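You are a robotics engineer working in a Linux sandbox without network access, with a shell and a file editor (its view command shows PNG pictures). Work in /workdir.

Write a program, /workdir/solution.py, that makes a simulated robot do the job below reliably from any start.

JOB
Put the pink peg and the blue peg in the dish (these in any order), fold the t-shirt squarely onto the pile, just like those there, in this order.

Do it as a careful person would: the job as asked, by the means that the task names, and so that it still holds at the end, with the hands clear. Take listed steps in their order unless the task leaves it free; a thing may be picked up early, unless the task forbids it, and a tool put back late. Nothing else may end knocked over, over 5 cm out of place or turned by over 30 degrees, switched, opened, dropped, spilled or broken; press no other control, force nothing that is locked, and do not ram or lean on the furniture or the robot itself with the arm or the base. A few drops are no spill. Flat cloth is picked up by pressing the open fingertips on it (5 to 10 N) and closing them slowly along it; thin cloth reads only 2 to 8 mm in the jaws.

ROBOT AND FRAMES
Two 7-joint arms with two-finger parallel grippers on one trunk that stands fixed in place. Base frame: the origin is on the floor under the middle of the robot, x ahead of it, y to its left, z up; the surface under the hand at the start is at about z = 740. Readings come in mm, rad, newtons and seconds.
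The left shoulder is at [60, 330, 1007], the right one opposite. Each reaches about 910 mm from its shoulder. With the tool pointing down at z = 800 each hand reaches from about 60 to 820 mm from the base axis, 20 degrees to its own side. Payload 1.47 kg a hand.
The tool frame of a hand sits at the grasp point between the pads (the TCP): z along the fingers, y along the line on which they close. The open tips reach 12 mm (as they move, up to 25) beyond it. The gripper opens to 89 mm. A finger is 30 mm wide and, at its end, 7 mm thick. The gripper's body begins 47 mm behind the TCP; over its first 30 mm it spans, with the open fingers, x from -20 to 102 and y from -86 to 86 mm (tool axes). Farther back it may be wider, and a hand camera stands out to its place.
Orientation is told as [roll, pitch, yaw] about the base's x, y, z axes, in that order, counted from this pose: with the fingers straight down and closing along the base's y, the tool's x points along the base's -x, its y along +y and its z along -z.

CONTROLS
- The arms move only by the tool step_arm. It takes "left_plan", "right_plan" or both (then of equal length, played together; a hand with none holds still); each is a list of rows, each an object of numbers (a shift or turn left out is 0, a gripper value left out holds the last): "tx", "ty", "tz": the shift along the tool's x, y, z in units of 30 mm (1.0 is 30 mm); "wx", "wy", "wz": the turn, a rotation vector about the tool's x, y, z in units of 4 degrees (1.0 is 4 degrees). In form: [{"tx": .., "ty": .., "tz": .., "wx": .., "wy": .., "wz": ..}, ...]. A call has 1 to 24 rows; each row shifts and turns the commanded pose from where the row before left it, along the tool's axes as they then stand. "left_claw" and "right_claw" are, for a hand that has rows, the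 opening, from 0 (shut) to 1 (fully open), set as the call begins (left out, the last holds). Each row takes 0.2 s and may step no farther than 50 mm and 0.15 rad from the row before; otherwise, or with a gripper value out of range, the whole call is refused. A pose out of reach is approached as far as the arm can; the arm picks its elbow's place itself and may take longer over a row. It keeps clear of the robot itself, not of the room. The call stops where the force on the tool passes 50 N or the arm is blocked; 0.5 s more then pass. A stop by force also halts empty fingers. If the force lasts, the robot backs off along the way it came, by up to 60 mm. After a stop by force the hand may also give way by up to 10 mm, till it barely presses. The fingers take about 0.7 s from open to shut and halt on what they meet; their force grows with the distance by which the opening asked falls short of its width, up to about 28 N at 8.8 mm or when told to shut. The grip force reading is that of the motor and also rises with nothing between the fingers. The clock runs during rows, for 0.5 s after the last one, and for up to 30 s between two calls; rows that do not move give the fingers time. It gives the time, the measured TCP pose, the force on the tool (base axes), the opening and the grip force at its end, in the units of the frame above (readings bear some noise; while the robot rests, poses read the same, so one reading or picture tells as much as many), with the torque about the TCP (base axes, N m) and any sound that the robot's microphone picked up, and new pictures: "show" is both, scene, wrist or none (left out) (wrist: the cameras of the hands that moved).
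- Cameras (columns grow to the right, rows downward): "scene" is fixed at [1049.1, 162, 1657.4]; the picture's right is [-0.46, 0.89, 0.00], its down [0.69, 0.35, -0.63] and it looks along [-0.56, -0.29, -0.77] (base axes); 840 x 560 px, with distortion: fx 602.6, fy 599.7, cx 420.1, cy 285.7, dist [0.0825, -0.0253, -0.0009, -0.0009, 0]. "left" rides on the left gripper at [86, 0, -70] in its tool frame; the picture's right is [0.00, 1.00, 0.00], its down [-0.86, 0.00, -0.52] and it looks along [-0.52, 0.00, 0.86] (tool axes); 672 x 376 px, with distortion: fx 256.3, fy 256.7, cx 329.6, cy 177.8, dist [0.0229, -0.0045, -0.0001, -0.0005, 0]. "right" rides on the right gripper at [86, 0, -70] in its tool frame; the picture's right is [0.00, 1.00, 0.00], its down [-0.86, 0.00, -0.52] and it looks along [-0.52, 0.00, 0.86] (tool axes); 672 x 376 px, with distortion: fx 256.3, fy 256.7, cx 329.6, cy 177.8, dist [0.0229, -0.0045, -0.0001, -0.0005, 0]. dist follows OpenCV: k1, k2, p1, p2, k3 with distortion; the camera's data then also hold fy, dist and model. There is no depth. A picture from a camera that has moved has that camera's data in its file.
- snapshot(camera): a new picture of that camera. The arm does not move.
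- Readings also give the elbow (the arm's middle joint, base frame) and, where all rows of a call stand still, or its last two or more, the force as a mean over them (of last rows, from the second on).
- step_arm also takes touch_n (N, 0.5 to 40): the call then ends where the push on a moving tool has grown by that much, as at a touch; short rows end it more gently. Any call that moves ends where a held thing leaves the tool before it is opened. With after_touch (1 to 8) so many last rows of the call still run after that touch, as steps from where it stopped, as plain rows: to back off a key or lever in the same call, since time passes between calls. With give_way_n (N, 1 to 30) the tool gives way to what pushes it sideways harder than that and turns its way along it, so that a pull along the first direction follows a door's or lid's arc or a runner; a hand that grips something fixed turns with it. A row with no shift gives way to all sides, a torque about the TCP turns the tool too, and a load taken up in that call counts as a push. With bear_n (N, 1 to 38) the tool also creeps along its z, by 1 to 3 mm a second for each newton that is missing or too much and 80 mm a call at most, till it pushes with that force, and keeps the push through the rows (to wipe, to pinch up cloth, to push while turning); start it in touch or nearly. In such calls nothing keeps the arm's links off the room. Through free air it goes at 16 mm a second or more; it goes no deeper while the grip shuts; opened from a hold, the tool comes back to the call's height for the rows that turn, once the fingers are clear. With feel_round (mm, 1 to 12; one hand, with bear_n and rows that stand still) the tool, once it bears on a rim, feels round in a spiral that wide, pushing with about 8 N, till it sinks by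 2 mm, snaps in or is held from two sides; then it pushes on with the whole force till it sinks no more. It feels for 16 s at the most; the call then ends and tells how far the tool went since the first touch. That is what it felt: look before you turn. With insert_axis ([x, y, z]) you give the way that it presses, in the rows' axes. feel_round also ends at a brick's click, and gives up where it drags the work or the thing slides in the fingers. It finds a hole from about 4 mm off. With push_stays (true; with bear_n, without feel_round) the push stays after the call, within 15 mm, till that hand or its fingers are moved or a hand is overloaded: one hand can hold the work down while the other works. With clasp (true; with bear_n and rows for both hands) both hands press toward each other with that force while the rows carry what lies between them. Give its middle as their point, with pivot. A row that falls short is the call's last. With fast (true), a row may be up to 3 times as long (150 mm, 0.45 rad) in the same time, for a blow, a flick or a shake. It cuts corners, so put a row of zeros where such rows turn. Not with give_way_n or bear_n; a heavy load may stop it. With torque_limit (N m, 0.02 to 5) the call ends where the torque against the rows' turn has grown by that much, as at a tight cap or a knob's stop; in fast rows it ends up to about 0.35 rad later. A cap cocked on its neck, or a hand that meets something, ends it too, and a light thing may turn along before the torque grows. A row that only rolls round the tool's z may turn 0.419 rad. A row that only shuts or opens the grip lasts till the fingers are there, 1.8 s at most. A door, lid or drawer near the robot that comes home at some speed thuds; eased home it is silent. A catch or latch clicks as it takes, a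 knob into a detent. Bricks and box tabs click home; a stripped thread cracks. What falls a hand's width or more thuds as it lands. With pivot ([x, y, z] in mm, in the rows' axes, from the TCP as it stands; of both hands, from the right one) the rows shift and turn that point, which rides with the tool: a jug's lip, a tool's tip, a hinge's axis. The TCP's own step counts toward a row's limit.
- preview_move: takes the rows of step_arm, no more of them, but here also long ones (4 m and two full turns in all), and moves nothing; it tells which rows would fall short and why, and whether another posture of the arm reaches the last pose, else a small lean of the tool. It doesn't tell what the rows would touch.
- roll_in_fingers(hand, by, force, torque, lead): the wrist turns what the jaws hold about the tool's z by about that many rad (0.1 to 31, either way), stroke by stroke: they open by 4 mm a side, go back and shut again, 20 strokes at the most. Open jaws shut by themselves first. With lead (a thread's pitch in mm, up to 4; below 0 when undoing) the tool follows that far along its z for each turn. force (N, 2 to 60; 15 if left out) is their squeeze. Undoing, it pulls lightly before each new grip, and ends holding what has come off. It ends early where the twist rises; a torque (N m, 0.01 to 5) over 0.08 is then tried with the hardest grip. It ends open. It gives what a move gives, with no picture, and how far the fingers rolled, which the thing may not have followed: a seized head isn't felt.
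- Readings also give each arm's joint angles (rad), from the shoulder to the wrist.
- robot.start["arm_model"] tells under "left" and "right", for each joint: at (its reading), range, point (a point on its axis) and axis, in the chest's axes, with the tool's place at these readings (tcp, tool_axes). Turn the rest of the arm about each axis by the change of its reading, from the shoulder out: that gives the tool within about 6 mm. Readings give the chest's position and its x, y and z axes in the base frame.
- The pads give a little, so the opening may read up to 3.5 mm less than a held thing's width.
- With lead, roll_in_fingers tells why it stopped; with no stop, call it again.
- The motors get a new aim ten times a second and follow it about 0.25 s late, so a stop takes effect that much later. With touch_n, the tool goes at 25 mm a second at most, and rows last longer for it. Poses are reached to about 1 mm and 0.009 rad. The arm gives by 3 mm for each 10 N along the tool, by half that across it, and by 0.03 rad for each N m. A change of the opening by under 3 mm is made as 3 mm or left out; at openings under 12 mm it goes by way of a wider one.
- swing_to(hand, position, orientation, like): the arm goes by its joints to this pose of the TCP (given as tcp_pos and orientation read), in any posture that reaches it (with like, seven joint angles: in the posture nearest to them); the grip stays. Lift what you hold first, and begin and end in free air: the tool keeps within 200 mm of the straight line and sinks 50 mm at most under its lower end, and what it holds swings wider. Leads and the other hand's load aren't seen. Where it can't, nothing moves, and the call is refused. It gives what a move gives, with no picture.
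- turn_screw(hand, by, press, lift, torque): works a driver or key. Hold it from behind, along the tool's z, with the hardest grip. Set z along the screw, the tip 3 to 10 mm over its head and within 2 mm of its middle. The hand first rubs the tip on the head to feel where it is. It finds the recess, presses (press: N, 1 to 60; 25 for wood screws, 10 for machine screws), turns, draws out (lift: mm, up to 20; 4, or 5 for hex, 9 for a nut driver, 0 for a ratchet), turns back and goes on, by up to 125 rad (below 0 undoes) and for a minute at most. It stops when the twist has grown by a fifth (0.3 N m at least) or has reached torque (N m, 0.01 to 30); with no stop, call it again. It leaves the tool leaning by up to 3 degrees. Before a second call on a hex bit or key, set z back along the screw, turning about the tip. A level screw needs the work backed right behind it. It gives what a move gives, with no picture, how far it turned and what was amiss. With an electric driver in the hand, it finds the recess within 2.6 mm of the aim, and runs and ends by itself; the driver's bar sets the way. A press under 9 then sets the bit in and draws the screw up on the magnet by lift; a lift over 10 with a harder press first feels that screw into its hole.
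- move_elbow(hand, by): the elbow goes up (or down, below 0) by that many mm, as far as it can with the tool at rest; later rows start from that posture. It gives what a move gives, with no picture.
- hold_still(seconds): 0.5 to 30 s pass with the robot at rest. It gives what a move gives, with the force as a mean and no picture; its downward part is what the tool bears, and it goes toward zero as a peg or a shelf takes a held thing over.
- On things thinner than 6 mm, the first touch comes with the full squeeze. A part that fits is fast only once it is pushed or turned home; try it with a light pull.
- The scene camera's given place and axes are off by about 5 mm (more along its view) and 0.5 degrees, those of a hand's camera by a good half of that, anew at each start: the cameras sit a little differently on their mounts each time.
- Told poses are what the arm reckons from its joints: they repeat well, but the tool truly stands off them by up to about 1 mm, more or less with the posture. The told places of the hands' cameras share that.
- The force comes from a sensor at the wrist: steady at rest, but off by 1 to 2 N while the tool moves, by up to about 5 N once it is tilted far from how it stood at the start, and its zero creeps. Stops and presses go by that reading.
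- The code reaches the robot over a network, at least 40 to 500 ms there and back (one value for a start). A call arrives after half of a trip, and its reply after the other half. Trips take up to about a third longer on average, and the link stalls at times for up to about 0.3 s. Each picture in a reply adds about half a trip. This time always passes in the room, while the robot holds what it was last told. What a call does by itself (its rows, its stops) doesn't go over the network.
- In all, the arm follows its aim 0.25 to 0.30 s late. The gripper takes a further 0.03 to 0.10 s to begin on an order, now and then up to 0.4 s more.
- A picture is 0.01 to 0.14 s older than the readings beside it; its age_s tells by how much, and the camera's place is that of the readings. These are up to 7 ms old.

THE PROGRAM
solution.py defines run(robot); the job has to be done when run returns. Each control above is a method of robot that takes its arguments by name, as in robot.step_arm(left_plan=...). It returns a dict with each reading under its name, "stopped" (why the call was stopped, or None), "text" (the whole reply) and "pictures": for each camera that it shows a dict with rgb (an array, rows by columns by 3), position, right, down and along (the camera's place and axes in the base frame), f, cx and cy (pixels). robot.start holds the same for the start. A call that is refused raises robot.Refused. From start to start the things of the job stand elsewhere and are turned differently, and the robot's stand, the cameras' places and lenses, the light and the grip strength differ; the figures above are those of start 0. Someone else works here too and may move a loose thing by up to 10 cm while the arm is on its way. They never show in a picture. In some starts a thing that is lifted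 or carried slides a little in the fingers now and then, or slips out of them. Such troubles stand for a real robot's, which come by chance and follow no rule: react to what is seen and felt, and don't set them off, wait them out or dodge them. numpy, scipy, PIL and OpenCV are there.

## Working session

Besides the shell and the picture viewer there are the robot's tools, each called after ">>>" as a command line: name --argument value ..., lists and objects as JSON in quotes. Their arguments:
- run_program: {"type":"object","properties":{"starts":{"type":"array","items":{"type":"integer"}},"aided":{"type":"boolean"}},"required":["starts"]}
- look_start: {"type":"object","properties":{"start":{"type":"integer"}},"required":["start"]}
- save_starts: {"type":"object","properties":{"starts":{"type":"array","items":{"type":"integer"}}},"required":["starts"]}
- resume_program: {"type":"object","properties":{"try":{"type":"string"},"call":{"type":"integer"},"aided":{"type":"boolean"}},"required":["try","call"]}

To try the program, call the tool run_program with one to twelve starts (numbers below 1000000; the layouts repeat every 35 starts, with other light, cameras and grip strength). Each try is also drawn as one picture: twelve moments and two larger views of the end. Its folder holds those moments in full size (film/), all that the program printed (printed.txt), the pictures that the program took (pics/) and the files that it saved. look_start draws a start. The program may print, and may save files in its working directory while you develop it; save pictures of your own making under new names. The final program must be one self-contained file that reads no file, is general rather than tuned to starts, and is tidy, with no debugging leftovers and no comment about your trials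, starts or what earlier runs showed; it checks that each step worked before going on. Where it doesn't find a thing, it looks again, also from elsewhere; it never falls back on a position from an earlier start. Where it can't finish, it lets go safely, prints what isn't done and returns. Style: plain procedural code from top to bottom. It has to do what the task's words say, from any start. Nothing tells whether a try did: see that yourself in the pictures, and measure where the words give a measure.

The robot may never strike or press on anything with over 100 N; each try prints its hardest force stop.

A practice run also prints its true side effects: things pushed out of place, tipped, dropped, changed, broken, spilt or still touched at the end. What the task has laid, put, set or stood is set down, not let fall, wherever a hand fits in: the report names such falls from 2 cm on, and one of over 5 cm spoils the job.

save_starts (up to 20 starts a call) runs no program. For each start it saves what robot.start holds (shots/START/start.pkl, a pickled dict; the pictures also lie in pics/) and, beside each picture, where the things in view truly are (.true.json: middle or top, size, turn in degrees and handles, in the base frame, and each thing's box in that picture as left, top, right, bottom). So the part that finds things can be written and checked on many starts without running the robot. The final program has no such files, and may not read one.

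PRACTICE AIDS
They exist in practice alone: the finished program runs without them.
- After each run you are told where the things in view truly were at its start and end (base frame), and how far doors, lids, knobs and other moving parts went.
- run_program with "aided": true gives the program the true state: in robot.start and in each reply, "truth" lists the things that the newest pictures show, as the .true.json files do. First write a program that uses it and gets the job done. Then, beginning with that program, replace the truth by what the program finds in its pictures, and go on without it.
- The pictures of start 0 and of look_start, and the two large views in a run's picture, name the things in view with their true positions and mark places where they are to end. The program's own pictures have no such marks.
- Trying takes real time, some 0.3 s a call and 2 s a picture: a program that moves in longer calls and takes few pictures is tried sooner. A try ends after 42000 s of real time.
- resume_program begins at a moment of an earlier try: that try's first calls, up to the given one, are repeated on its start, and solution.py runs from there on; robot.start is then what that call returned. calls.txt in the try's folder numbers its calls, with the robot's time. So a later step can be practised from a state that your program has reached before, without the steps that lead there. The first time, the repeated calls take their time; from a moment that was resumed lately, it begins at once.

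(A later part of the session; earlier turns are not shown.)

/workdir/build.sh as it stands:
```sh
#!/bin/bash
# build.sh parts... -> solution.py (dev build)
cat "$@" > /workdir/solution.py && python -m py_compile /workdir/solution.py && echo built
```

```bash
cd /workdir && ls && cat mk.sh && wc -l src/*.py && cat src/a_motion.py src/b_see.py
```

```text
__pycache__
build.sh
dev
mk.sh
pics
runs
shots
solution.py
src
start0
viz
#!/bin/bash
cd /workdir; ./build.sh src/a_motion.py src/b_see.py src/c_pegs.py src/d_cloth.py src/e_shirt.py
  242 src/a_motion.py
  150 src/b_see.py
   99 src/c_pegs.py
  191 src/d_cloth.py
  289 src/e_shirt.py
   36 src/z_dry.py
   88 src/z_exp8.py
   14 src/z_pegtest.py
 1109 total
"""Puts both pegs in the dish, then spreads the t-shirt, folds it and lays it on the pile.

Lengths are in mm and angles in degrees, in the base frame. A pose is the vector
[x, y, z, heading, lean_x, lean_y]: the TCP, the direction in which the hand's camera
stands out, and how far the fingers lean away from straight down.
"""
import os, time, pickle  #dev
import cv2
import numpy as np
from scipy import stats
from scipy.spatial.transform import Rotation

TABLE = 740.0
SHOULDER = {"left": np.array([60.0, 330.0, 1007.0]), "right": np.array([60.0, -330.0, 1007.0])}
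OUTWARD = {"left": 1, "right": -1}
OTHER = {"left": "right", "right": "left"}
TOOL_DOWN = np.diag([-1.0, 1.0, -1.0])
UPPER_ARM, FOREARM = 297.7, 351.2
WRIST_REACH = 624.0
FULL_OPENING = 89.0
CLEAR = TABLE + 165

now = {}


def note(*a):  #dev
    with open("log.txt", "a") as f: print(*[np.round(x, 1).tolist() if isinstance(x, (np.ndarray, float)) else x for x in a], file=f)  #dev
def start_no(): return int(os.getcwd().split("start")[-1].split("_")[0])  #dev
def true(name): return now["truth"].get(name, {})  #dev
# ---------------------------------------------------------------- geometry

def wrap(angle):
    return (angle + 180) % 360 - 180


def bearing(v):
    return float(np.degrees(np.arctan2(v[1], v[0])))


def unit(angle):
    return np.array([np.cos(np.radians(angle)), np.sin(np.radians(angle))])


def length(v):
    return float(np.linalg.norm(v))


def tilt(lean):
    return Rotation.from_rotvec([lean[1], -lean[0], 0], degrees=True).as_matrix()


def tool_axes(heading, lean):
    return tilt(lean) @ Rotation.from_euler("z", heading - 180, degrees=True).as_matrix() @ TOOL_DOWN


def raised(pose, by):
    return pose + [0, 0, by, 0, 0, 0]


# ---------------------------------------------------------------- moving

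def call(name, **arguments):
    t0 = time.time()  #dev
    reply = getattr(now["robot"], name)(**arguments)
    if "left_tcp_pos" in reply:
        now["reading"] = reply
    now["n"] += 1  #dev
    for t in reply.get("truth") or []: now["truth"][t["name"]] = t  #dev
    r = now["reading"]  #dev
    note("#%d %s t=%.1f real=%.0f" % (now["n"], name[:4], r["t"], time.time() - t0), *[f"{h[0]} {np.round(pose_of(h)).astype(int).tolist()} F{r[h + '_wrist_force']} w{r[h + '_gripper_width']}" for h in SHOULDER if h + "_plan" in arguments], (reply.get("stopped") or "")[:100], "PIC" if reply.get("pictures") else "")  #dev
    return reply


def force_on(hand):
    return np.array(now["reading"][hand + "_wrist_force"], float)


def opening_of(hand):
    return now["reading"][hand + "_gripper_width"]


def pose_of(hand):
    """The measured pose, its heading unwound as the last joint stands."""
    reading = now["reading"]
    place = np.array(reading[hand + "_tcp_pos"], float)
    axes = Rotation.from_euler("xyz", reading[hand + "_orientation"]).as_matrix() @ TOOL_DOWN
    slant = np.degrees(np.arccos(np.clip(-axes[2, 2], -1, 1)))
    lean = slant * unit(bearing(axes[:, 2]))
    heading = bearing((tilt(lean).T @ axes)[:, 0])
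    wound = bearing(place - SHOULDER[hand]) + OUTWARD[hand] * np.degrees(reading[hand + "_joint angles"][6])
    return np.array([*place, wound + wrap(heading - wound), *lean])


def make_pose(hand, place, heading, lean):
    """A pose with that heading, or the nearest one that doesn't wind the last joint past its stop."""
    arm = bearing(np.asarray(place) - SHOULDER[hand])
    return np.array([*place, np.clip(heading, arm - 170, arm + 170), *lean], float)


def wrist_of(hand, pose):
    """The wrist's distance out from the shoulder and its height over it."""
    fingers = tilt(pose[4:]) @ [0, 0, -1]
    flange = pose[:3] - 247 * fingers - SHOULDER[hand]
    aside = flange - (flange @ fingers) * fingers
    wrist = flange - 76 * aside / length(aside)
    return length(wrist[:2]), wrist[2]


def overreach(hand, pose):
    """How far the wrist would be beyond the arm's reach (below 0: within it)."""
    return np.hypot(*wrist_of(hand, pose)) - WRIST_REACH


def cramp(hand, pose):
    """How much too close the wrist would come to the shoulder's axis (below 0: far enough)."""
    out, up = wrist_of(hand, pose)
    return 165 + 0.3 * max(0.0, up) - out


def higher(hand, pose, by):
    """The pose raised, and leaning farther out where the arm would not reach it otherwise."""
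    pose = raised(pose, by)
    while overreach(hand, pose) > 5 and length(pose[4:]) < 75:
        pose[4:] += 2 * unit(bearing(pose[:3] - SHOULDER[hand]))
    return pose


def plain_posture(hand, pose):
    """Joint angles for the pose with the elbow straight above the arm's line."""
    out, up = wrist_of(hand, pose)
    span = min(np.hypot(out, up), UPPER_ARM + FOREARM - 1)
    arm = bearing(pose[:3] - SHOULDER[hand])
    shoulder = np.arctan2(out, up) - 0.177 - np.arccos((UPPER_ARM ** 2 + span ** 2 - FOREARM ** 2) / (2 * UPPER_ARM * span))
    elbow = 3.542 - np.arccos((UPPER_ARM ** 2 + FOREARM ** 2 - span ** 2) / (2 * UPPER_ARM * FOREARM))
    wrist = np.pi - shoulder - elbow - np.radians(pose[4:] @ unit(arm))
    side = OUTWARD[hand]
    return [float(q) for q in (-side * np.radians(arm), shoulder, 0, elbow, 0, wrist, side * np.radians(pose[3] - arm))]


def tip_reach(opening):
    return float(np.interp(opening, [0, 18, 31, 45, 67, 89], [24.2, 25.1, 24.9, 23.6, 19.5, 12]))


def tips_at(hand, xy, z, heading, opening=0.0, level=False):
    """The most upright pose with the fingertips at xy, z; level keeps both tips equally high."""
    away = bearing(np.asarray(xy) - SHOULDER[hand][:2])
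    if level:
        away = heading if abs(wrap(heading - away)) < 90 else heading + 180

    def leaning(slant):
        lean = slant * unit(away)
        place = np.array([*xy, z]) - tool_axes(heading, lean)[:, 2] * tip_reach(opening)
        return make_pose(hand, place + [0, 0, 10 * np.sin(np.radians(abs(slant)))], heading, lean)

    if cramp(hand, leaning(0)) > 0:
        fault, slants = cramp, np.arange(0, -36, -2.5)
    else:
        fault, slants = overreach, np.arange(0, 56 if z < TABLE + 150 else 76, 2.5)
    return min(map(leaning, slants), key=lambda pose: max(0.0, fault(hand, pose)))


def jaw_heading(hand, xy, closing, near=None):
    """Of the two headings that close the jaws along `closing`, the one nearer to `near` or to the arm's line."""
    if near is None:
        near = bearing(np.asarray(xy) - SHOULDER[hand][:2])
    return near + wrap(2 * (closing + 90 - near)) / 2


def move(paths, step=45.0, opening=None, **options):
    """Takes the hands through their poses together, in rows of at most `step`."""
    paths = {hand: np.atleast_2d(path) for hand, path in paths.items()}
    stations = {hand: [pose_of(hand)] for hand in paths}
    for hand in paths:
        if force_on(hand)[2] > 2.5:
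            stations[hand][0][2] -= 0.3 * force_on(hand)[2]
    turn_step = 22 if options.get("fast") else 7.8
    for goals in zip(*paths.values()):
        legs = [goal - stations[hand][-1] for hand, goal in zip(paths, goals)]
        count = max(max(length(leg[:3]) / step, (abs(leg[3]) + length(leg[4:])) / turn_step) for leg in legs)
        count = max(1, int(np.ceil(count)))
        for hand, leg in zip(paths, legs):
            begin = stations[hand][-1]
            stations[hand] += [begin + leg * k / count for k in range(1, count + 1)]
    rows = {hand: [] for hand in paths}
    for hand, poses in stations.items():
        for a, b in zip(poses, poses[1:]):
            axes = tool_axes(a[3], a[4:])
            turn = Rotation.from_matrix(axes.T @ tool_axes(b[3], b[4:])).as_rotvec(degrees=True)
            values = [*(axes.T @ (b[:3] - a[:3]) / 30), *(turn / 4)]
            rows[hand].append(dict(zip(("tx", "ty", "tz", "wx", "wy", "wz"), map(float, values))))
    if opening is not None:
        options.update({hand + "_claw": min(1.0, opening / FULL_OPENING) for hand in paths})
    for first in range(0, len(rows[hand]), 24):
        reply = call("step_arm", **{hand + "_plan": rows[hand][first:first + 24] for hand in paths}, **options)
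        if reply["stopped"]:
            return False
    for h in paths:  #dev
        if length(pose_of(h)[:3] - paths[h][-1][:3]) > 8: note("   SHORT", h, paths[h][-1], pose_of(h), now["reading"][h + "_joint angles"])  #dev
    return all(length(pose_of(hand)[:3] - paths[hand][-1][:3]) < 15 for hand in paths)


def set_jaws(hands, opening):
    call("step_arm", **{hand + "_plan": [{"tx": 0.0}] for hand in hands},
         **{hand + "_claw": opening / FULL_OPENING for hand in hands})


def lift(hands, by, **options):
    return move({hand: higher(hand, pose_of(hand), by) for hand in hands}, **options)


def feel_down(hand, lowest, push=3.0):
    """Lowers the hand till it touches, at most to the pose `lowest`. True if it touched."""
    move({hand: lowest}, step=5, touch_n=push)
    return bool(now["reading"]["stopped"])


def swing(hand, goal):
    """Takes an empty hand clear of the table and on to the pose, the arm ending in its plain posture."""
    if length(pose_of(hand) - goal) < 8:
        return True
    if pose_of(hand)[2] < CLEAR - 30:
        lift([hand], CLEAR - pose_of(hand)[2])
    orientation = Rotation.from_matrix(tool_axes(goal[3], goal[4:]) @ TOOL_DOWN).as_euler("xyz")
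    try:
        call("swing_to", hand=hand, position=goal[:3].tolist(), orientation=orientation.tolist(),
             like=plain_posture(hand, goal))
    except now["robot"].Refused as refusal:
        note("REFUSED", hand, goal, str(refusal)[:200])  #dev
        return move({hand: goal})
    return length(pose_of(hand)[:3] - goal[:3]) < 15


def approach(hand, pose):
    """Brings an empty hand to stand above the pose."""
    return swing(hand, higher(hand, pose, max(0.0, CLEAR - pose[2])))


def park(hand):
    side = OUTWARD[hand]
    swing(hand, make_pose(hand, [400, 680 * side, 1020], 45 * side, [0, 0]))


# ---------------------------------------------------------------- seeing

CELL = 2.0
CORNER = np.array([150.0, -1000.0])
MAP_SIZE = (450, 1100)


def to_cells(points):
    return (np.asarray(points, float) - CORNER) / CELL


def to_table(cells):
    return np.asarray(cells, float) * CELL + CORNER


def view_pose(hand, xy, height):
    """A pose from which the hand's camera looks straight down on xy, or as nearly so as the arm reaches."""
    place = np.array([max(xy[0] - 65, 290), xy[1]])
    for slant in np.arange(31, 56, 1.0):
        pose = make_pose(hand, [*place, TABLE + height], 0, [slant, 0])
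        if overreach(hand, pose) <= 0:
            break
        place = place - 12 * unit(bearing(place - SHOULDER[hand][:2]))
    return pose


def picture(camera):
    """A new picture, with each pixel's colour relative to the table's: log red/green, log blue/green, log green."""
    shot = dict(call("snapshot", camera=camera)["pictures"][camera])
    now["shot"] = shot  #dev
    return with_tints(shot)


def with_tints(shot):
    logs = np.log(cv2.GaussianBlur(shot["rgb"].astype(np.float32), (0, 0), 0.7) + 6)
    tints = np.dstack([logs[..., 0] - logs[..., 1], logs[..., 2] - logs[..., 1], logs[..., 1]])
    seen = flatten(shot, tints, TABLE)[::4, 20:380:4].reshape(-1, 3)
    seen = seen[np.isfinite(seen[:, 0])]
    wood = np.array([0.15, -0.28, 5.1])
    for spread in (0.22, 0.12, 0.08):
        close = (np.abs(seen - wood) < [spread, spread, 3 * spread]).all(axis=1)
        if close.sum() > 30:
            wood = np.median(seen[close], axis=0)
    shot["tints"] = (tints - wood).astype(np.float32)
    return shot


def flatten(shot, image, z):
    """The image as a map of the level plane at z (columns along x, rows along y); nan where unseen."""
    x, y = np.meshgrid(*[CORNER[k] + CELL * np.arange(MAP_SIZE[k], dtype=np.float32) for k in (0, 1)])
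    offset = np.dstack([x, y, np.full_like(x, z)]) - np.float32(shot["position"])
    u, v, depth = (offset @ np.float32(shot[axis]) for axis in ("right", "down", "along"))
    u, v = u / np.maximum(depth, 1), v / np.maximum(depth, 1)
    square = np.minimum(u * u + v * v, 3)
    k1, k2, p1, p2, k3 = shot.get("dist", [0] * 5)
    radial = 1 + square * (k1 + square * (k2 + square * k3))
    column = shot["cx"] + shot["f"] * (u * radial + 2 * p1 * u * v + p2 * (square + 2 * u * u))
    row = shot["cy"] + shot.get("fy", shot["f"]) * (v * radial + p1 * (square + 2 * v * v) + 2 * p2 * u * v)
    column[square >= 3] = -10
    return cv2.remap(image, column.astype(np.float32), row.astype(np.float32), cv2.INTER_LINEAR,
                     borderValue=(np.nan,) * 3)


def colour_mask(shot, colour, z):
    tints = flatten(shot, shot["tints"], z)
    red, blue, light = tints[..., 0], tints[..., 1], tints[..., 2]
    mask = {"red": (red > 0.24) & (blue > -0.12) & (blue < 0.12 + 0.45 * red),
            "pink": (red > 0.18) & (blue > 0.17 + 0.35 * red),
            "blue": (red < -0.25) & (blue > 0.42) & (blue > 0.15 - 0.6 * red),
            "green": (red < -0.24) & (blue < 0.15 - 0.6 * red) & (light > -1.3),
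            "yellow": (blue < -0.27) & (red < 0.14) & (red > -0.2) & (light > -0.8)}[colour]
    return mask.astype(np.uint8), np.isnan(red)


def patches(shot, colour, z, least):
    """The patches of that colour from `least` mm² on, the largest first."""
    mask, unseen = colour_mask(shot, colour, z)
    mask = cv2.medianBlur(mask, 3)
    mask = cv2.morphologyEx(mask, cv2.MORPH_CLOSE, np.ones((5, 5)))
    unseen = cv2.dilate(unseen.astype(np.uint8), np.ones((5, 5)))
    found = []
    for contour in cv2.findContours(mask, cv2.RETR_EXTERNAL, cv2.CHAIN_APPROX_NONE)[0]:
        area = cv2.contourArea(contour) * CELL ** 2
        if area >= least:
            outline = to_table(contour[:, 0])
            middle, sides, angle = cv2.minAreaRect(outline.astype(np.float32))
            found.append({"outline": outline, "area": area, "middle": np.array(middle),
                          "long": max(sides) + CELL, "short": min(sides) + CELL,
                          "axis": (angle if sides[0] > sides[1] else angle + 90) % 180,
                          "cut": bool(unseen[contour[:, 0, 1], contour[:, 0, 0]].any())})
    return sorted(found, key=lambda patch: -patch["area"])


def distance_inside(patch, xy):
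    return cv2.pointPolygonTest(patch["outline"].astype(np.float32), tuple(map(float, xy)), True)


def see_peg(shot, colour):
    piles = patches(shot, "yellow", TABLE + 20, 8000)
    for patch in patches(shot, colour, TABLE + 16, 500):
        if (70 < patch["long"] < 135 and patch["short"] < 36 and not patch["cut"]
                and all(distance_inside(pile, patch["middle"]) < -40 for pile in piles)):
            return patch
    return None


def see_dish(shot):
    for patch in patches(shot, "green", TABLE + 40, 3500):
        if 125 < patch["long"] < 200 and 70 < patch["short"] < 135 and not patch["cut"]:
            return patch
    return None


def see_pile(shot):
    for patch in patches(shot, "yellow", TABLE + 38, 25000):
        if patch["long"] < 290 and patch["area"] > 0.75 * patch["long"] * patch["short"] and not patch["cut"]:
            return patch
    return None


def look(xy, height=480):
    """A picture of the table about xy, with the other arm out of the way."""
    hand = nearer_hand(xy)
    park(OTHER[hand])
    swing(hand, view_pose(hand, xy, height))
    if opening_of(hand) < FULL_OPENING - 5:
        set_jaws([hand], FULL_OPENING)
    return picture(hand)


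def nearer_hand(xy):
    return "left" if xy[1] > 0 else "right"


def search(see, hint):
    """Looks for a thing about `hint` and then over the whole table. Gives what `see` finds, or None."""
    places = [(480, y) for y in (400, -400, 0, 700, -650)] + [(720, y) for y in (-400, 400, 0)]
    for xy in [hint] + sorted(places, key=lambda place: length(np.subtract(place, hint))):
        found = see(look(xy))
        if found is not None:
            return found
    return see(picture("scene"))


def dump(tag, xy):  #dev
    shot = now["shot"]; now["k"] = now.get("k", 0) + 1; c = int((xy[1] + 1000) / 2); c = min(max(c, 150), 950)  #dev
    im = np.nan_to_num(flatten(shot, shot["rgb"].astype("f4"), 785 if tag[0] == "p" else 745)[c - 150:c + 150, 10:350]).astype("u1")  #dev
    cv2.imwrite("x_%s_%02d.png" % (tag, now["k"]), cv2.flip(cv2.transpose(im), -1)[..., ::-1])  #dev
    t = true("red t-shirt")  #dev
    note("LOOK", tag, now["k"], *([np.array(t["own_corners"]).astype(int), np.array(t["neck"]).astype(int), t["lies_open"], t["top_z"]] if t else []))  #dev
```

```bash
cd /workdir && cat src/d_cloth.py
```

```text
# ---------------------------------------------------------------- handling cloth

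BOTH = ("left", "right")
NEAR_LIMIT = 265.0


def tips_of(hand):
    pose = pose_of(hand)
    return pose[:3] + tool_axes(pose[3], pose[4:])[:, 2] * tip_reach(opening_of(hand))


def holds_cloth(hands):
    return all(opening_of(hand) > 0.8 for hand in hands)


def pinch(grips, opening=44.0, floor=TABLE, thick=15.0):
    """Pinches the cloth; grips gives each hand's place and heading. True if every hand holds some."""
    lowest = {hand: tips_at(hand, xy, floor, heading, opening, level=True) for hand, (xy, heading) in grips.items()}
    for hand in BOTH:
        if hand not in grips:
            park(hand)
    for hand in sorted(grips, key=lambda hand: -pose_of(hand)[2]):
        approach(hand, lowest[hand])
    move({hand: [higher(hand, pose, thick + 45), higher(hand, pose, thick)] for hand, pose in lowest.items()}, step=35, opening=opening)
    for hand, pose in lowest.items():
        feel_down(hand, raised(pose, -6))
    lift(grips, -2)
    set_jaws(grips, 0)
    return holds_cloth(grips)


def carry(routes, headings=None, **options):
    """Takes the fingertips through the points (x, y, z) of each hand's route."""
    headings = headings or {hand: pose_of(hand)[3] for hand in routes}
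    return move({hand: [tips_at(hand, point[:2], point[2], headings[hand]) for point in route]
                 for hand, route in routes.items()}, **options)


def let_go(hands, onward=(0, 0), opening=34.0):
    """Opens, strokes the pinched edge flat along `onward` and rises."""
    set_jaws(hands, opening)
    stroke = np.array([*onward, 3, 0, 0, 0])
    move({hand: [higher(hand, pose_of(hand) + share * stroke, by) for share, by in ((1, 0), (1.3, 40), (1.3, 115))]
          for hand in hands}, step=40)


def turn_over(goals, rest, peek=None):
    """Carries each pinched edge over in a gable to its goal and lays it there."""
    routes = {}
    for hand, goal in goals.items():
        begin = tips_of(hand)[:2]
        peak = 0.4 * length(goal - begin)
        routes[hand] = [[*(begin + share * (goal - begin)), TABLE + rest + height * peak]
                        for share, height in ((0.1, 0.4), (0.4, 0.95), (0.6, 0.95), (0.88, 0.42), (1, 0))]
    if peek:  #dev
        carry({hand: route[:-1] for hand, route in routes.items()}, step=35); peek(); routes = {hand: route[-1:] for hand, route in routes.items()}  #dev
    carry(routes, step=35)
    return holds_cloth(goals)


# ---------------------------------------------------------------- measuring the shirt

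def place_in(frame, along, across):
    """A frame is an origin and an angle; `along` runs from the collar toward the hem, `across` to the left."""
    return frame[0] + along * unit(frame[1]) + across * unit(frame[1] + 90)


def seen_from(frame, points):
    return (np.asarray(points) - frame[0]) @ np.array([unit(frame[1]), unit(frame[1] + 90)]).T


def side_routes(frame, stations):
    """Routes for both hands from stations (along, half their distance, height)."""
    return {hand: [[*place_in(frame, along, side * half), z] for along, half, z in stations]
            for hand, side in OUTWARD.items()}


def side_headings(frame):
    return {hand: frame[1] + 90 * side for hand, side in OUTWARD.items()}


def spans(points, axis, stations):
    """The outline's least and greatest coordinate on `axis` at each station of the other axis."""
    bands = [points[np.abs(points[:, 1 - axis] - station) < 3, axis] for station in stations]
    return np.array([(band.min(), band.max()) if len(band) else (0, 0) for band in bands])


def side_edge(frame, outline, side, stations):
    """How far out the outline reaches on that side (1 left, -1 right) at each station along the frame."""
    return side * spans(seen_from(frame, outline), 1, stations)[:, max(side, 0)]


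def ends_of(frame, outline):
    """Where the outline begins along the frame, and where the middle part of its other end lies."""
    points = seen_from(frame, outline)
    return points[:, 0].min(), np.median(spans(points, 0, np.linspace(-70, 70, 9))[:, 1])


def shifted(frame, stations, offsets):
    """The frame moved onto the line that best fits the sideways offsets at these stations."""
    slope, offset = stats.theilslopes(offsets, stations, method="joint")[:2]
    return place_in(frame, 0, offset), frame[1] + np.degrees(np.arctan(slope))


def centred(frame, outline, first, last):
    """The frame moved onto the outline's middle line between two stations along it."""
    stations = np.linspace(first, last, 15)
    for _ in range(2):
        frame = shifted(frame, stations, spans(seen_from(frame, outline), 1, stations).mean(axis=1))
    return frame


def outermost(outline, direction):
    return outline[np.argmax(outline @ unit(direction))]


def far_corners(outline):
    """The two points of the outline that lie farthest apart, the left one first."""
    hull = cv2.convexHull(outline.astype(np.float32))[:, 0]
    gaps = np.linalg.norm(hull[:, None] - hull, axis=2)
    ends = hull[list(np.unravel_index(gaps.argmax(), gaps.shape))].astype(float)
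    return ends[np.argsort(-ends @ unit(110))]


def corner_grip(hand, outline, corner, inset):
    """The place just inside a corner of the outline, and a heading as nearly along the corner as the arm allows."""
    near = outline[np.linalg.norm(outline - corner, axis=1) < 35]
    pointing = bearing(corner - near.mean(axis=0))
    xy = corner - inset * unit(pointing)
    arm = bearing(xy - SHOULDER[hand][:2])
    turn = wrap(pointing - arm - 40) + 40
    if reach_to(hand, xy) > 725 and abs(turn) < 90:
        freedom = np.interp(reach_to(hand, xy), [725, 770], [60, 25])
        turn = np.clip(turn, -freedom, freedom)
    return xy, arm + turn


def see_shirt(shot, z=TABLE + 5):
    for patch in patches(shot, "red", z, 15000):
        if not patch["cut"]:
            return patch
    return None


def find_shirt(hint):
    """The shirt's outline, or None."""
    shirt = search(see_shirt, hint)
    dump(now["tag"], hint)  #dev
    return None if shirt is None else shirt["outline"]


def gap_to(box, points):
    """The distance of points from a box-shaped thing (below 0 inside it)."""
    beyond = np.abs(seen_from((box["middle"], box["axis"]), points)) - [box["long"] / 2, box["short"] / 2]
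    return np.linalg.norm(np.maximum(beyond, 0), axis=-1) + np.minimum(beyond.max(axis=-1), 0)


def choose_frame(pile, dish, room, grips):
    """Where work has most room between the other things while both hands reach it.

    `room` lists points (along, across, clearance) and `grips` points (along, across, reach) of the left half.
    """
    room = np.array([(along, side * across, need) for side in (1, -1) for along, across, need in room])
    origins = np.array([(x, y) for x in range(400, 600, 10) for y in range(-400, 700, 10)], float)
    origins = origins[(origins[:, 1] - pile["middle"][1]) * (dish["middle"][1] - pile["middle"][1]) > 0]
    mat = np.mean(list(now["mat"].values()) or [dish["middle"]], axis=0)
    excess = lambda values: (np.maximum(values, 0) ** 2).sum(axis=1)
    choices = []
    for angle in range(-25, 26, 5):
        axes = np.array([unit(angle), unit(angle + 90)])
        spots = origins[:, None] + room[:, :2] @ axes
        cost = 0.1 * angle ** 2 + 0.001 * origins[:, 1] ** 2 + 0.01 * (origins[:, 0] - 450) ** 2
        cost += excess(room[:, 2] + 15 - gap_to(pile, spots)) + excess(room[:, 2] - gap_to(dish, spots))
        cost += 0.02 * excess(80 - np.linalg.norm(spots - mat, axis=2)) + excess(NEAR_LIMIT - spots[..., 0])
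        for hand, side in OUTWARD.items():
            spots = origins[:, None] + (np.array(grips)[:, :2] * [1, side]) @ axes
            reach = np.linalg.norm(spots - SHOULDER[hand][:2], axis=2)
            cost += 0.3 * (excess(reach - np.array(grips)[:, 2]) + excess(200 - reach))
        choices.append((cost.min(), origins[cost.argmin()], angle))
    note("FRAME", *min(choices, key=lambda choice: choice[0]))  #dev
    return min(choices, key=lambda choice: choice[0])[1:]


def choose_frames(pile, dish):
    """The places for laying the shirt down by its sleeves and by its hem."""
    body = [(along, across, 22) for along in range(-100, 151, 50) for across in (30, 95, 160)]
    hands = [(along, 240, 25) for along in (-135, -95, -55)]
    ends = [(-215, 60, 20), (-185, 150, 20), (-95, 235, 40), (-35, 195, 25), (225, 30, 22), (225, 95, 22), (215, 160, 50)]
    return (choose_frame(pile, dish, body + hands + [(150, 160, 45)], [(150, 140, 725), (290, 230, 790), (-100, 230, 725)]),
            choose_frame(pile, dish, body + ends, [(205, 150, 735), (220, 60, 760), (-240, 140, 760)]))
```

```bash
cd /workdir && cat src/e_shirt.py
```

```text
# ---------------------------------------------------------------- spreading the shirt

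INSET = 9


def reach_to(hand, xy):
    return length(np.asarray(xy)[:2] - SHOULDER[hand][:2])


def draw_sleeve_over(outline, sleeve, dish):
    """Draws the left sleeve out of the heap, to where the left hand reaches it. Gives the shirt's new place."""
    hand = "left" if reach_to("left", sleeve) < 660 else "right"
    xy, pointing = corner_grip(hand, outline, sleeve, INSET)
    goal = np.array([570, min(max(-30, xy[1] + 230), dish["outline"][:, 1].min() - 110)])
    if pinch({hand: (xy, pointing)}, 36):
        carry({hand: [[*(xy + [0, 30]), TABLE + 100], [max(xy[0], 620), (xy[1] + goal[1]) / 2, TABLE + 110],
                      [*(goal + [10, -60]), TABLE + 50], [*goal, TABLE + 8]]})
    let_go([hand], (0, 15), opening=40)
    return goal - [-40, 160]


def draw_taut(frame, half):
    """Moves the hands apart till the cloth pulls at them. Gives half their distance then."""
    across = np.append(unit(frame[1] + 90), 0)
    tension = lambda: (force_on("right") - force_on("left")) @ across / 2
    slack = tension()
    while holds_cloth(BOTH) and half < 270 and tension() < slack + 1.0:
        stride = 15 if tension() < slack + 0.35 and half < 210 else 7
        move({hand: pose_of(hand) + [*(side * stride * across), 0, 0, 0] for hand, side in OUTWARD.items()})
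        half += stride
    note("HALF", half)  #dev
    return half - 6


def spread_by_sleeves(frame, outline):
    """Hangs the shirt from its sleeves and lays it down toward the robot, so that its hem lies open."""
    sleeves = dict(zip(BOTH, far_corners(outline)))
    note("SLEEVES", *sleeves.values())  #dev
    if pinch({hand: corner_grip(hand, outline, sleeve, INSET + 4 * (hand == "right")) for hand, sleeve in sleeves.items()}, 36):
        frame = place_in(frame, 0, -10), frame[1]
        left, right = (tips_of(hand)[:2] for hand in BOTH)
        half, middle = min(length(left - right) / 2, 185), (left + right) / 2
        legs = [side_routes((middle, bearing(left - right) - 90), [(0, half, TABLE + 170)]),
                side_routes(((middle + place_in(frame, 150, 0)) / 2, frame[1]), [(0, half, TABLE + 400)]),
                side_routes(frame, [(150, 185, TABLE + 410)])]
        carry({hand: [leg[hand][0] for leg in legs] for hand in BOTH}, side_headings(frame))
        half = draw_taut(frame, 185)
        carry(side_routes(frame, [(along, half, TABLE + height)
                                  for along, height in ((290, 370), (240, 290), (-25, 80), (-100, 12))]), side_headings(frame))
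    let_go(BOTH, opening=40)


def see_hem(frame, outline):
    """A frame at the middle of the hem if that lies open at the far end, else None."""
    for turn in (0, 25, -25):
        left, right = (outermost(outline, frame[1] + turn + 45 * side) for side in (1, -1))
        hem = (left + right) / 2, bearing(left - right) - 90
        points = seen_from(hem, outline)
        edge = spans(points, 0, np.linspace(-130, 130, 14))[:, 1]
        widths = np.ptp(spans(points, 1, [-30, -60, -90]), axis=1)
        note("HEM", hem[0], hem[1], length(left - right), np.ptp(edge), widths)  #dev
        if (270 < length(left - right) < 350 and np.ptp(edge) < 30 and (np.abs(widths - 315) < 40).all()
                and points[:, 0].min() < -245):
            return hem
    return None


def spread_by_hem(frame, outline, hem):
    """Hangs the shirt from its hem and lays it down away from the robot."""
    half = np.ptp(spans(seen_from(hem, outline), 1, [-20])) / 2 - 20
    edges = spans(seen_from(hem, outline), 0, [half, -half])[:, 1]
    grips, headings = {}, side_headings(frame)
    for (hand, side), edge in zip(OUTWARD.items(), edges):
        nearest = place_in(frame, -240, side * half) - SHOULDER[hand][:2]
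        if side * (headings[hand] - bearing(nearest)) > 175:
            headings[hand] -= 180 * side
        grips[hand] = place_in(hem, edge - 10, side * half), headings[hand] + hem[1] - frame[1]
    if pinch(grips, 40):
        body = -np.median(spans(seen_from(hem, outline), 0, np.linspace(-70, 70, 9))[:, 0])
        legs = lambda frame, stations: side_routes(frame, [(along, half + 2, TABLE + height) for along, height in stations])
        if body > 340:
            carry(legs(hem, [(-110, 150), (-300, 360), (-380, 450)]))
            carry(legs(frame, [(-240, 450), (-228, 405), (140, 45), (200, 10)]), headings)
        elif now["V"] % 2 == 0:
            carry(legs(hem, [(-110, 150), (40 - body, body - 35), (-body - 90, body - 50)]))
            carry(legs(frame, [(-130, body - 10), (140, 55), (200, 10)]), headings)
        else:
            carry(legs(hem, [(-110, 150), (40 - body, body - 35), (10 - body, body), (30 - body, 450)]))
            carry(legs(frame, [(-240, 450), (-228, 405), (140, 45), (200, 10)]), headings)
    let_go(BOTH, 20 * unit(frame[1]))


def flat_frame(frame, outline):
    """The shirt's own frame if it lies spread out, its origin midway between collar and hem; else None."""
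    frame = see_hem(frame, outline)
    if frame is None:
        return None
    frame = centred(frame, outline, -220, -25)
    collar, hem = ends_of(frame, outline)
    widths = np.ptp(spans(seen_from(frame, outline), 1, np.linspace(hem - 220, hem - 25, 8)), axis=1)
    neck = spans(seen_from(frame, outline), 0, np.arange(-60, 61, 6))[:, 0]
    note("FLAT", frame[0], frame[1], hem - collar, widths, neck[:5].min() - neck[10], neck[-5:].min() - neck[10])  #dev
    if hem - collar < 395 or np.abs(widths - 320).max() > 25 or max(neck[:5].min(), neck[-5:].min()) > neck[10] + 3:
        return None
    return place_in(frame, (collar + hem) / 2, 0), frame[1]


def spread_shirt(pile, dish):
    """Gives the frame and the outline of the shirt once it lies flat, or None."""
    by_sleeves, by_hem = choose_frames(pile, dish)
    frame, hint = by_hem, (700, pile["middle"][1] - 80)
    now["tag"] = "heap"  #dev
    for _ in range(5):
        outline = find_shirt(hint)
        if outline is None:
            return None
        flat, hem = flat_frame(frame, outline), see_hem(frame, outline)
        if flat is not None:
            return flat, outline
        if hem is not None:
            frame, hint = by_hem, by_hem[0]
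            spread_by_hem(frame, outline, hem)
            now["tag"] = "flat"  #dev
        elif reach_to("left", far_corners(outline)[0]) > 720 or length(np.subtract(*far_corners(outline))) < 290:
            hint = draw_sleeve_over(outline, far_corners(outline)[0], dish)
            now["tag"] = "drag"  #dev
        else:
            frame, hint = by_sleeves, by_sleeves[0]
            spread_by_sleeves(frame, outline)
            now["tag"] = "F"  #dev
    return None


# ---------------------------------------------------------------- folding

def fold_in(frame, side, grip, goal, opening, rest, peek=False):
    """Pinches the shirt's side at `grip` (along, across) and turns it over onto `goal`."""
    grip, goal = (place_in(frame, along, side * across) for along, across in (grip, goal))
    hand = min(BOTH, key=lambda hand: max(reach_to(hand, grip), reach_to(hand, goal) - 70, 690) - side * OUTWARD[hand])
    def glance():  #dev
        red = patches(picture(hand), "red", TABLE + 8, 5000); dump("held", frame[0])  #dev
        if red: note("HELD", side, side_edge(frame, np.vstack([r["outline"] for r in red]), side, [-180, -120, -60, 0]).astype(int))  #dev
    done = pinch({hand: (grip, frame[1])}, opening, thick=25) and turn_over({hand: goal}, rest, glance if peek else None)
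    let_go([hand], -side * 8 * unit(frame[1] + 90), 30)
    return done


def side_grip(frame, outline, side, alongs, inset, things):
    """The outermost place (along, across) inside that side's edge where the fingers are clear of the things."""
    edge = np.convolve(side_edge(frame, outline, side, alongs), np.ones(5) / 5, "valid")
    places = [(along, out - inset - extra) for along, out in zip(alongs[2:], edge) for extra in range(0, 60, 4)]
    room = lambda place: min(gap_to(thing, place_in(frame, place[0], side * place[1])) for thing in things)
    return np.array(max(places, key=lambda place: place[1] + 3 * min(0, room(place) - 45)))


def fold_sides(frame, outline, things):
    """Folds both sides onto the back. Gives the frame and the outline of the strip, or None."""
    stations = np.linspace(-30, 180, 15)
    collar, hem = ends_of(frame, outline)
    for side in (-1, 1):
        for k, part in enumerate(("sleeve", "hem")):
            now["tag"] = "side" + "rl"[side > 0] + str(k + 2)  #dev
            for inset, opening in ((8, 24), (12, 36)) if part == "sleeve" else ((12, 34), (18, 44)):
                if part == "hem":
                    grip = side_grip(frame, outline, side, np.arange(hem - 90, hem - 8, 4), inset, things)
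                    done = fold_in(frame, side, grip, (hem - 22, -5), opening, 11)
                else:
                    grip = side_grip(frame, outline, side, np.arange(collar + 80, collar + 165, 4), inset, things)
                    done = fold_in(frame, side, grip, (grip[0], 2 * 90 - grip[1] + opening / 2), opening, 20, True)
                before, outline = outline, find_shirt(frame[0])
                if outline is None:
                    return None
                moved = side_edge(frame, outline, -side, stations) - side_edge(frame, before, -side, stations)
                frame = shifted(frame, stations, -side * moved)
                note("SIDE", side, part, done, grip, frame[0], frame[1], *[side_edge(frame, outline, s, np.linspace(-180, 180, 7)).astype(int) for s in (1, -1)], true("red t-shirt").get("top_z"))  #dev
                if done:
                    break
    return frame, outline


def fold_hem(frame, outline, size):
    """Turns the hem's half of the strip over toward the collar, so that the packet is `size` long."""
    collar, hem = ends_of(frame, outline)
    frame = centred(frame, outline, collar + 50, collar + size)
    right, left = np.median(spans(seen_from(frame, outline), 1, [hem - 15, hem - 25, hem - 35]), axis=0)
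    half = np.clip((left - right) / 2 - 22, 54, 65)
    places = [(left + right) / 2 + side * half for side in (1, -1)]
    edges = spans(seen_from(frame, outline), 0, places)[:, 1]
    note("STRIP", frame[0], frame[1], collar, hem, left, right, edges)  #dev
    grips = {hand: (place_in(frame, edge - 10, across), frame[1] + 90 * OUTWARD[hand])
             for hand, edge, across in zip(BOTH, edges, places)}
    goals = {hand: place_in(frame, 2 * (collar + size) - (edge - 10), OUTWARD[hand] * half) for hand, edge in zip(BOTH, edges)}
    done = pinch(grips, thick=25) and turn_over(goals, 12)
    let_go(BOTH, -20 * unit(frame[1]))
    return done


def pile_frame(pile):
    return pile["middle"], wrap(2 * pile["axis"]) / 2


def lay_on_pile(frame, outline, pile):
    """Lifts the packet by its fold and lays it on the pile toward the robot, which turns its collar up."""
    collar, fold = ends_of(frame, outline)
    frame = centred(frame, outline, collar + 50, fold - 15)
    collar, fold = ends_of(frame, outline)
    size, half = fold - collar, 62
    stations = [(along - size / 2, half, PILE_TOP + height) for along, height in
                ((size + 25, 240), (size + 25, 195), (size - 30, 160), (72, 50), (22, 20))]
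    for aside in range(0, 130, 5):
        goal = place_in(pile_frame(pile), 0, aside), pile_frame(pile)[1]
        if all(overreach("left", tips_at("left", point[:2], point[2], goal[1] + 90)) <= 0
               for point in side_routes(goal, stations)["left"]):
            break
    edges = spans(seen_from(frame, outline), 0, [half, -half])[:, 1]
    note("PACKET", frame[0], frame[1], size, np.ptp(spans(seen_from(frame, outline), 1, np.linspace(collar + 40, fold - 15, 5)), axis=1), aside, "PILE", *pile_frame(pile), true("folded yellow t-shirt").get("centre"), true("folded yellow t-shirt").get("yaw"))  #dev
    done = pinch({hand: (place_in(frame, edge - 12, side * half), frame[1] + 90 * side)
                  for (hand, side), edge in zip(OUTWARD.items(), edges)}, thick=40)
    if done:
        carry(side_routes(frame, [(fold - 60, half, TABLE + 160), (fold - 100, half, PILE_TOP + 260)]), step=35)
        carry(side_routes(goal, stations), side_headings(goal), step=35)
        done = holds_cloth(BOTH)
    let_go(BOTH, -20 * unit(goal[1]), 44)
    return done


def square_up(pile):
    """Draws the packet sideways till it lies over the pile's middle."""
    frame = pile_frame(pile)
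    stations = np.linspace(-80, 60, 8)
    for attempt in range(3):
        shirt = see_shirt(look(pile["middle"], 400), PILE_TOP + 10); dump("pile", pile["middle"])  #dev
        if shirt is None:
            return False
        points = seen_from(frame, shirt["outline"])
        sides = spans(points, 1, stations)
        note("END", points.min(axis=0), points.max(axis=0), *sides.T.astype(int), true("red t-shirt").get("top_z"), true("folded yellow t-shirt").get("centre"), true("folded yellow t-shirt").get("yaw"))  #dev
        off = sides.mean()
        if True:
            break
        side = -int(np.sign(off))
        grip = place_in(frame, 0, side * (side_edge(frame, shirt["outline"], side, [0])[0] - 10))
        hand = nearer_hand(grip)
        if pinch({hand: (grip, frame[1])}, 30, floor=PILE_TOP, thick=45):
            begin = tips_of(hand) + [0, 0, 4]
            carry({hand: [begin, begin + [*(side * (abs(off) - 5) * unit(frame[1] + 90)), 0]]}, step=15)
        let_go([hand], side * 8 * unit(frame[1] + 90), 30)
    return True


PILE_TOP = TABLE + 42


def find_pile(hint):
    pile = search(see_pile, hint)
    return pile and (see_pile(look(pile["middle"], 400)) or pile)


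def fold_shirt_onto_pile():
    dish, pile = search(see_dish, now["dish"]), find_pile((480, -400))
    if pile is None or dish is None:
        return False
    flat = spread_shirt(pile, dish)
    strip = flat and fold_sides(*flat, (pile, dish))
    if strip is None:
        return False
    frame, outline = strip
    if not fold_hem(frame, outline, 228):
        return False
    pile = find_pile(pile["middle"])
    now["tag"] = "fold"  #dev
    outline = find_shirt(place_in(frame, -80, 0))
    if outline is None or pile is None:
        return False
    return lay_on_pile(frame, outline, pile) and square_up(pile)


LAYOUTS = [0, 18, 9, 5, 29, 3, 30, 31, 8, 26, 32, 10]  #dev
def run(robot):
    now.update(robot=robot, reading=robot.start, dish=np.array([480.0, 400.0]), mat={})
    now["V"] = LAYOUTS.index(start_no() % 35) if start_no() % 35 in LAYOUTS else 0  #dev
    now.update(n=0, truth={t["name"]: t for t in robot.start.get("truth") or []})  #dev
    for colour, aside in (("pink", 13.5), ("blue", -13.5)):
        if not put_peg_in_dish(colour, aside):
            print(f"Not done: the {colour} peg is not in the dish.")
    if not fold_shirt_onto_pile():
        print("Not done: the t-shirt is not folded onto the pile.")
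    for hand in BOTH:
        park(hand)
```

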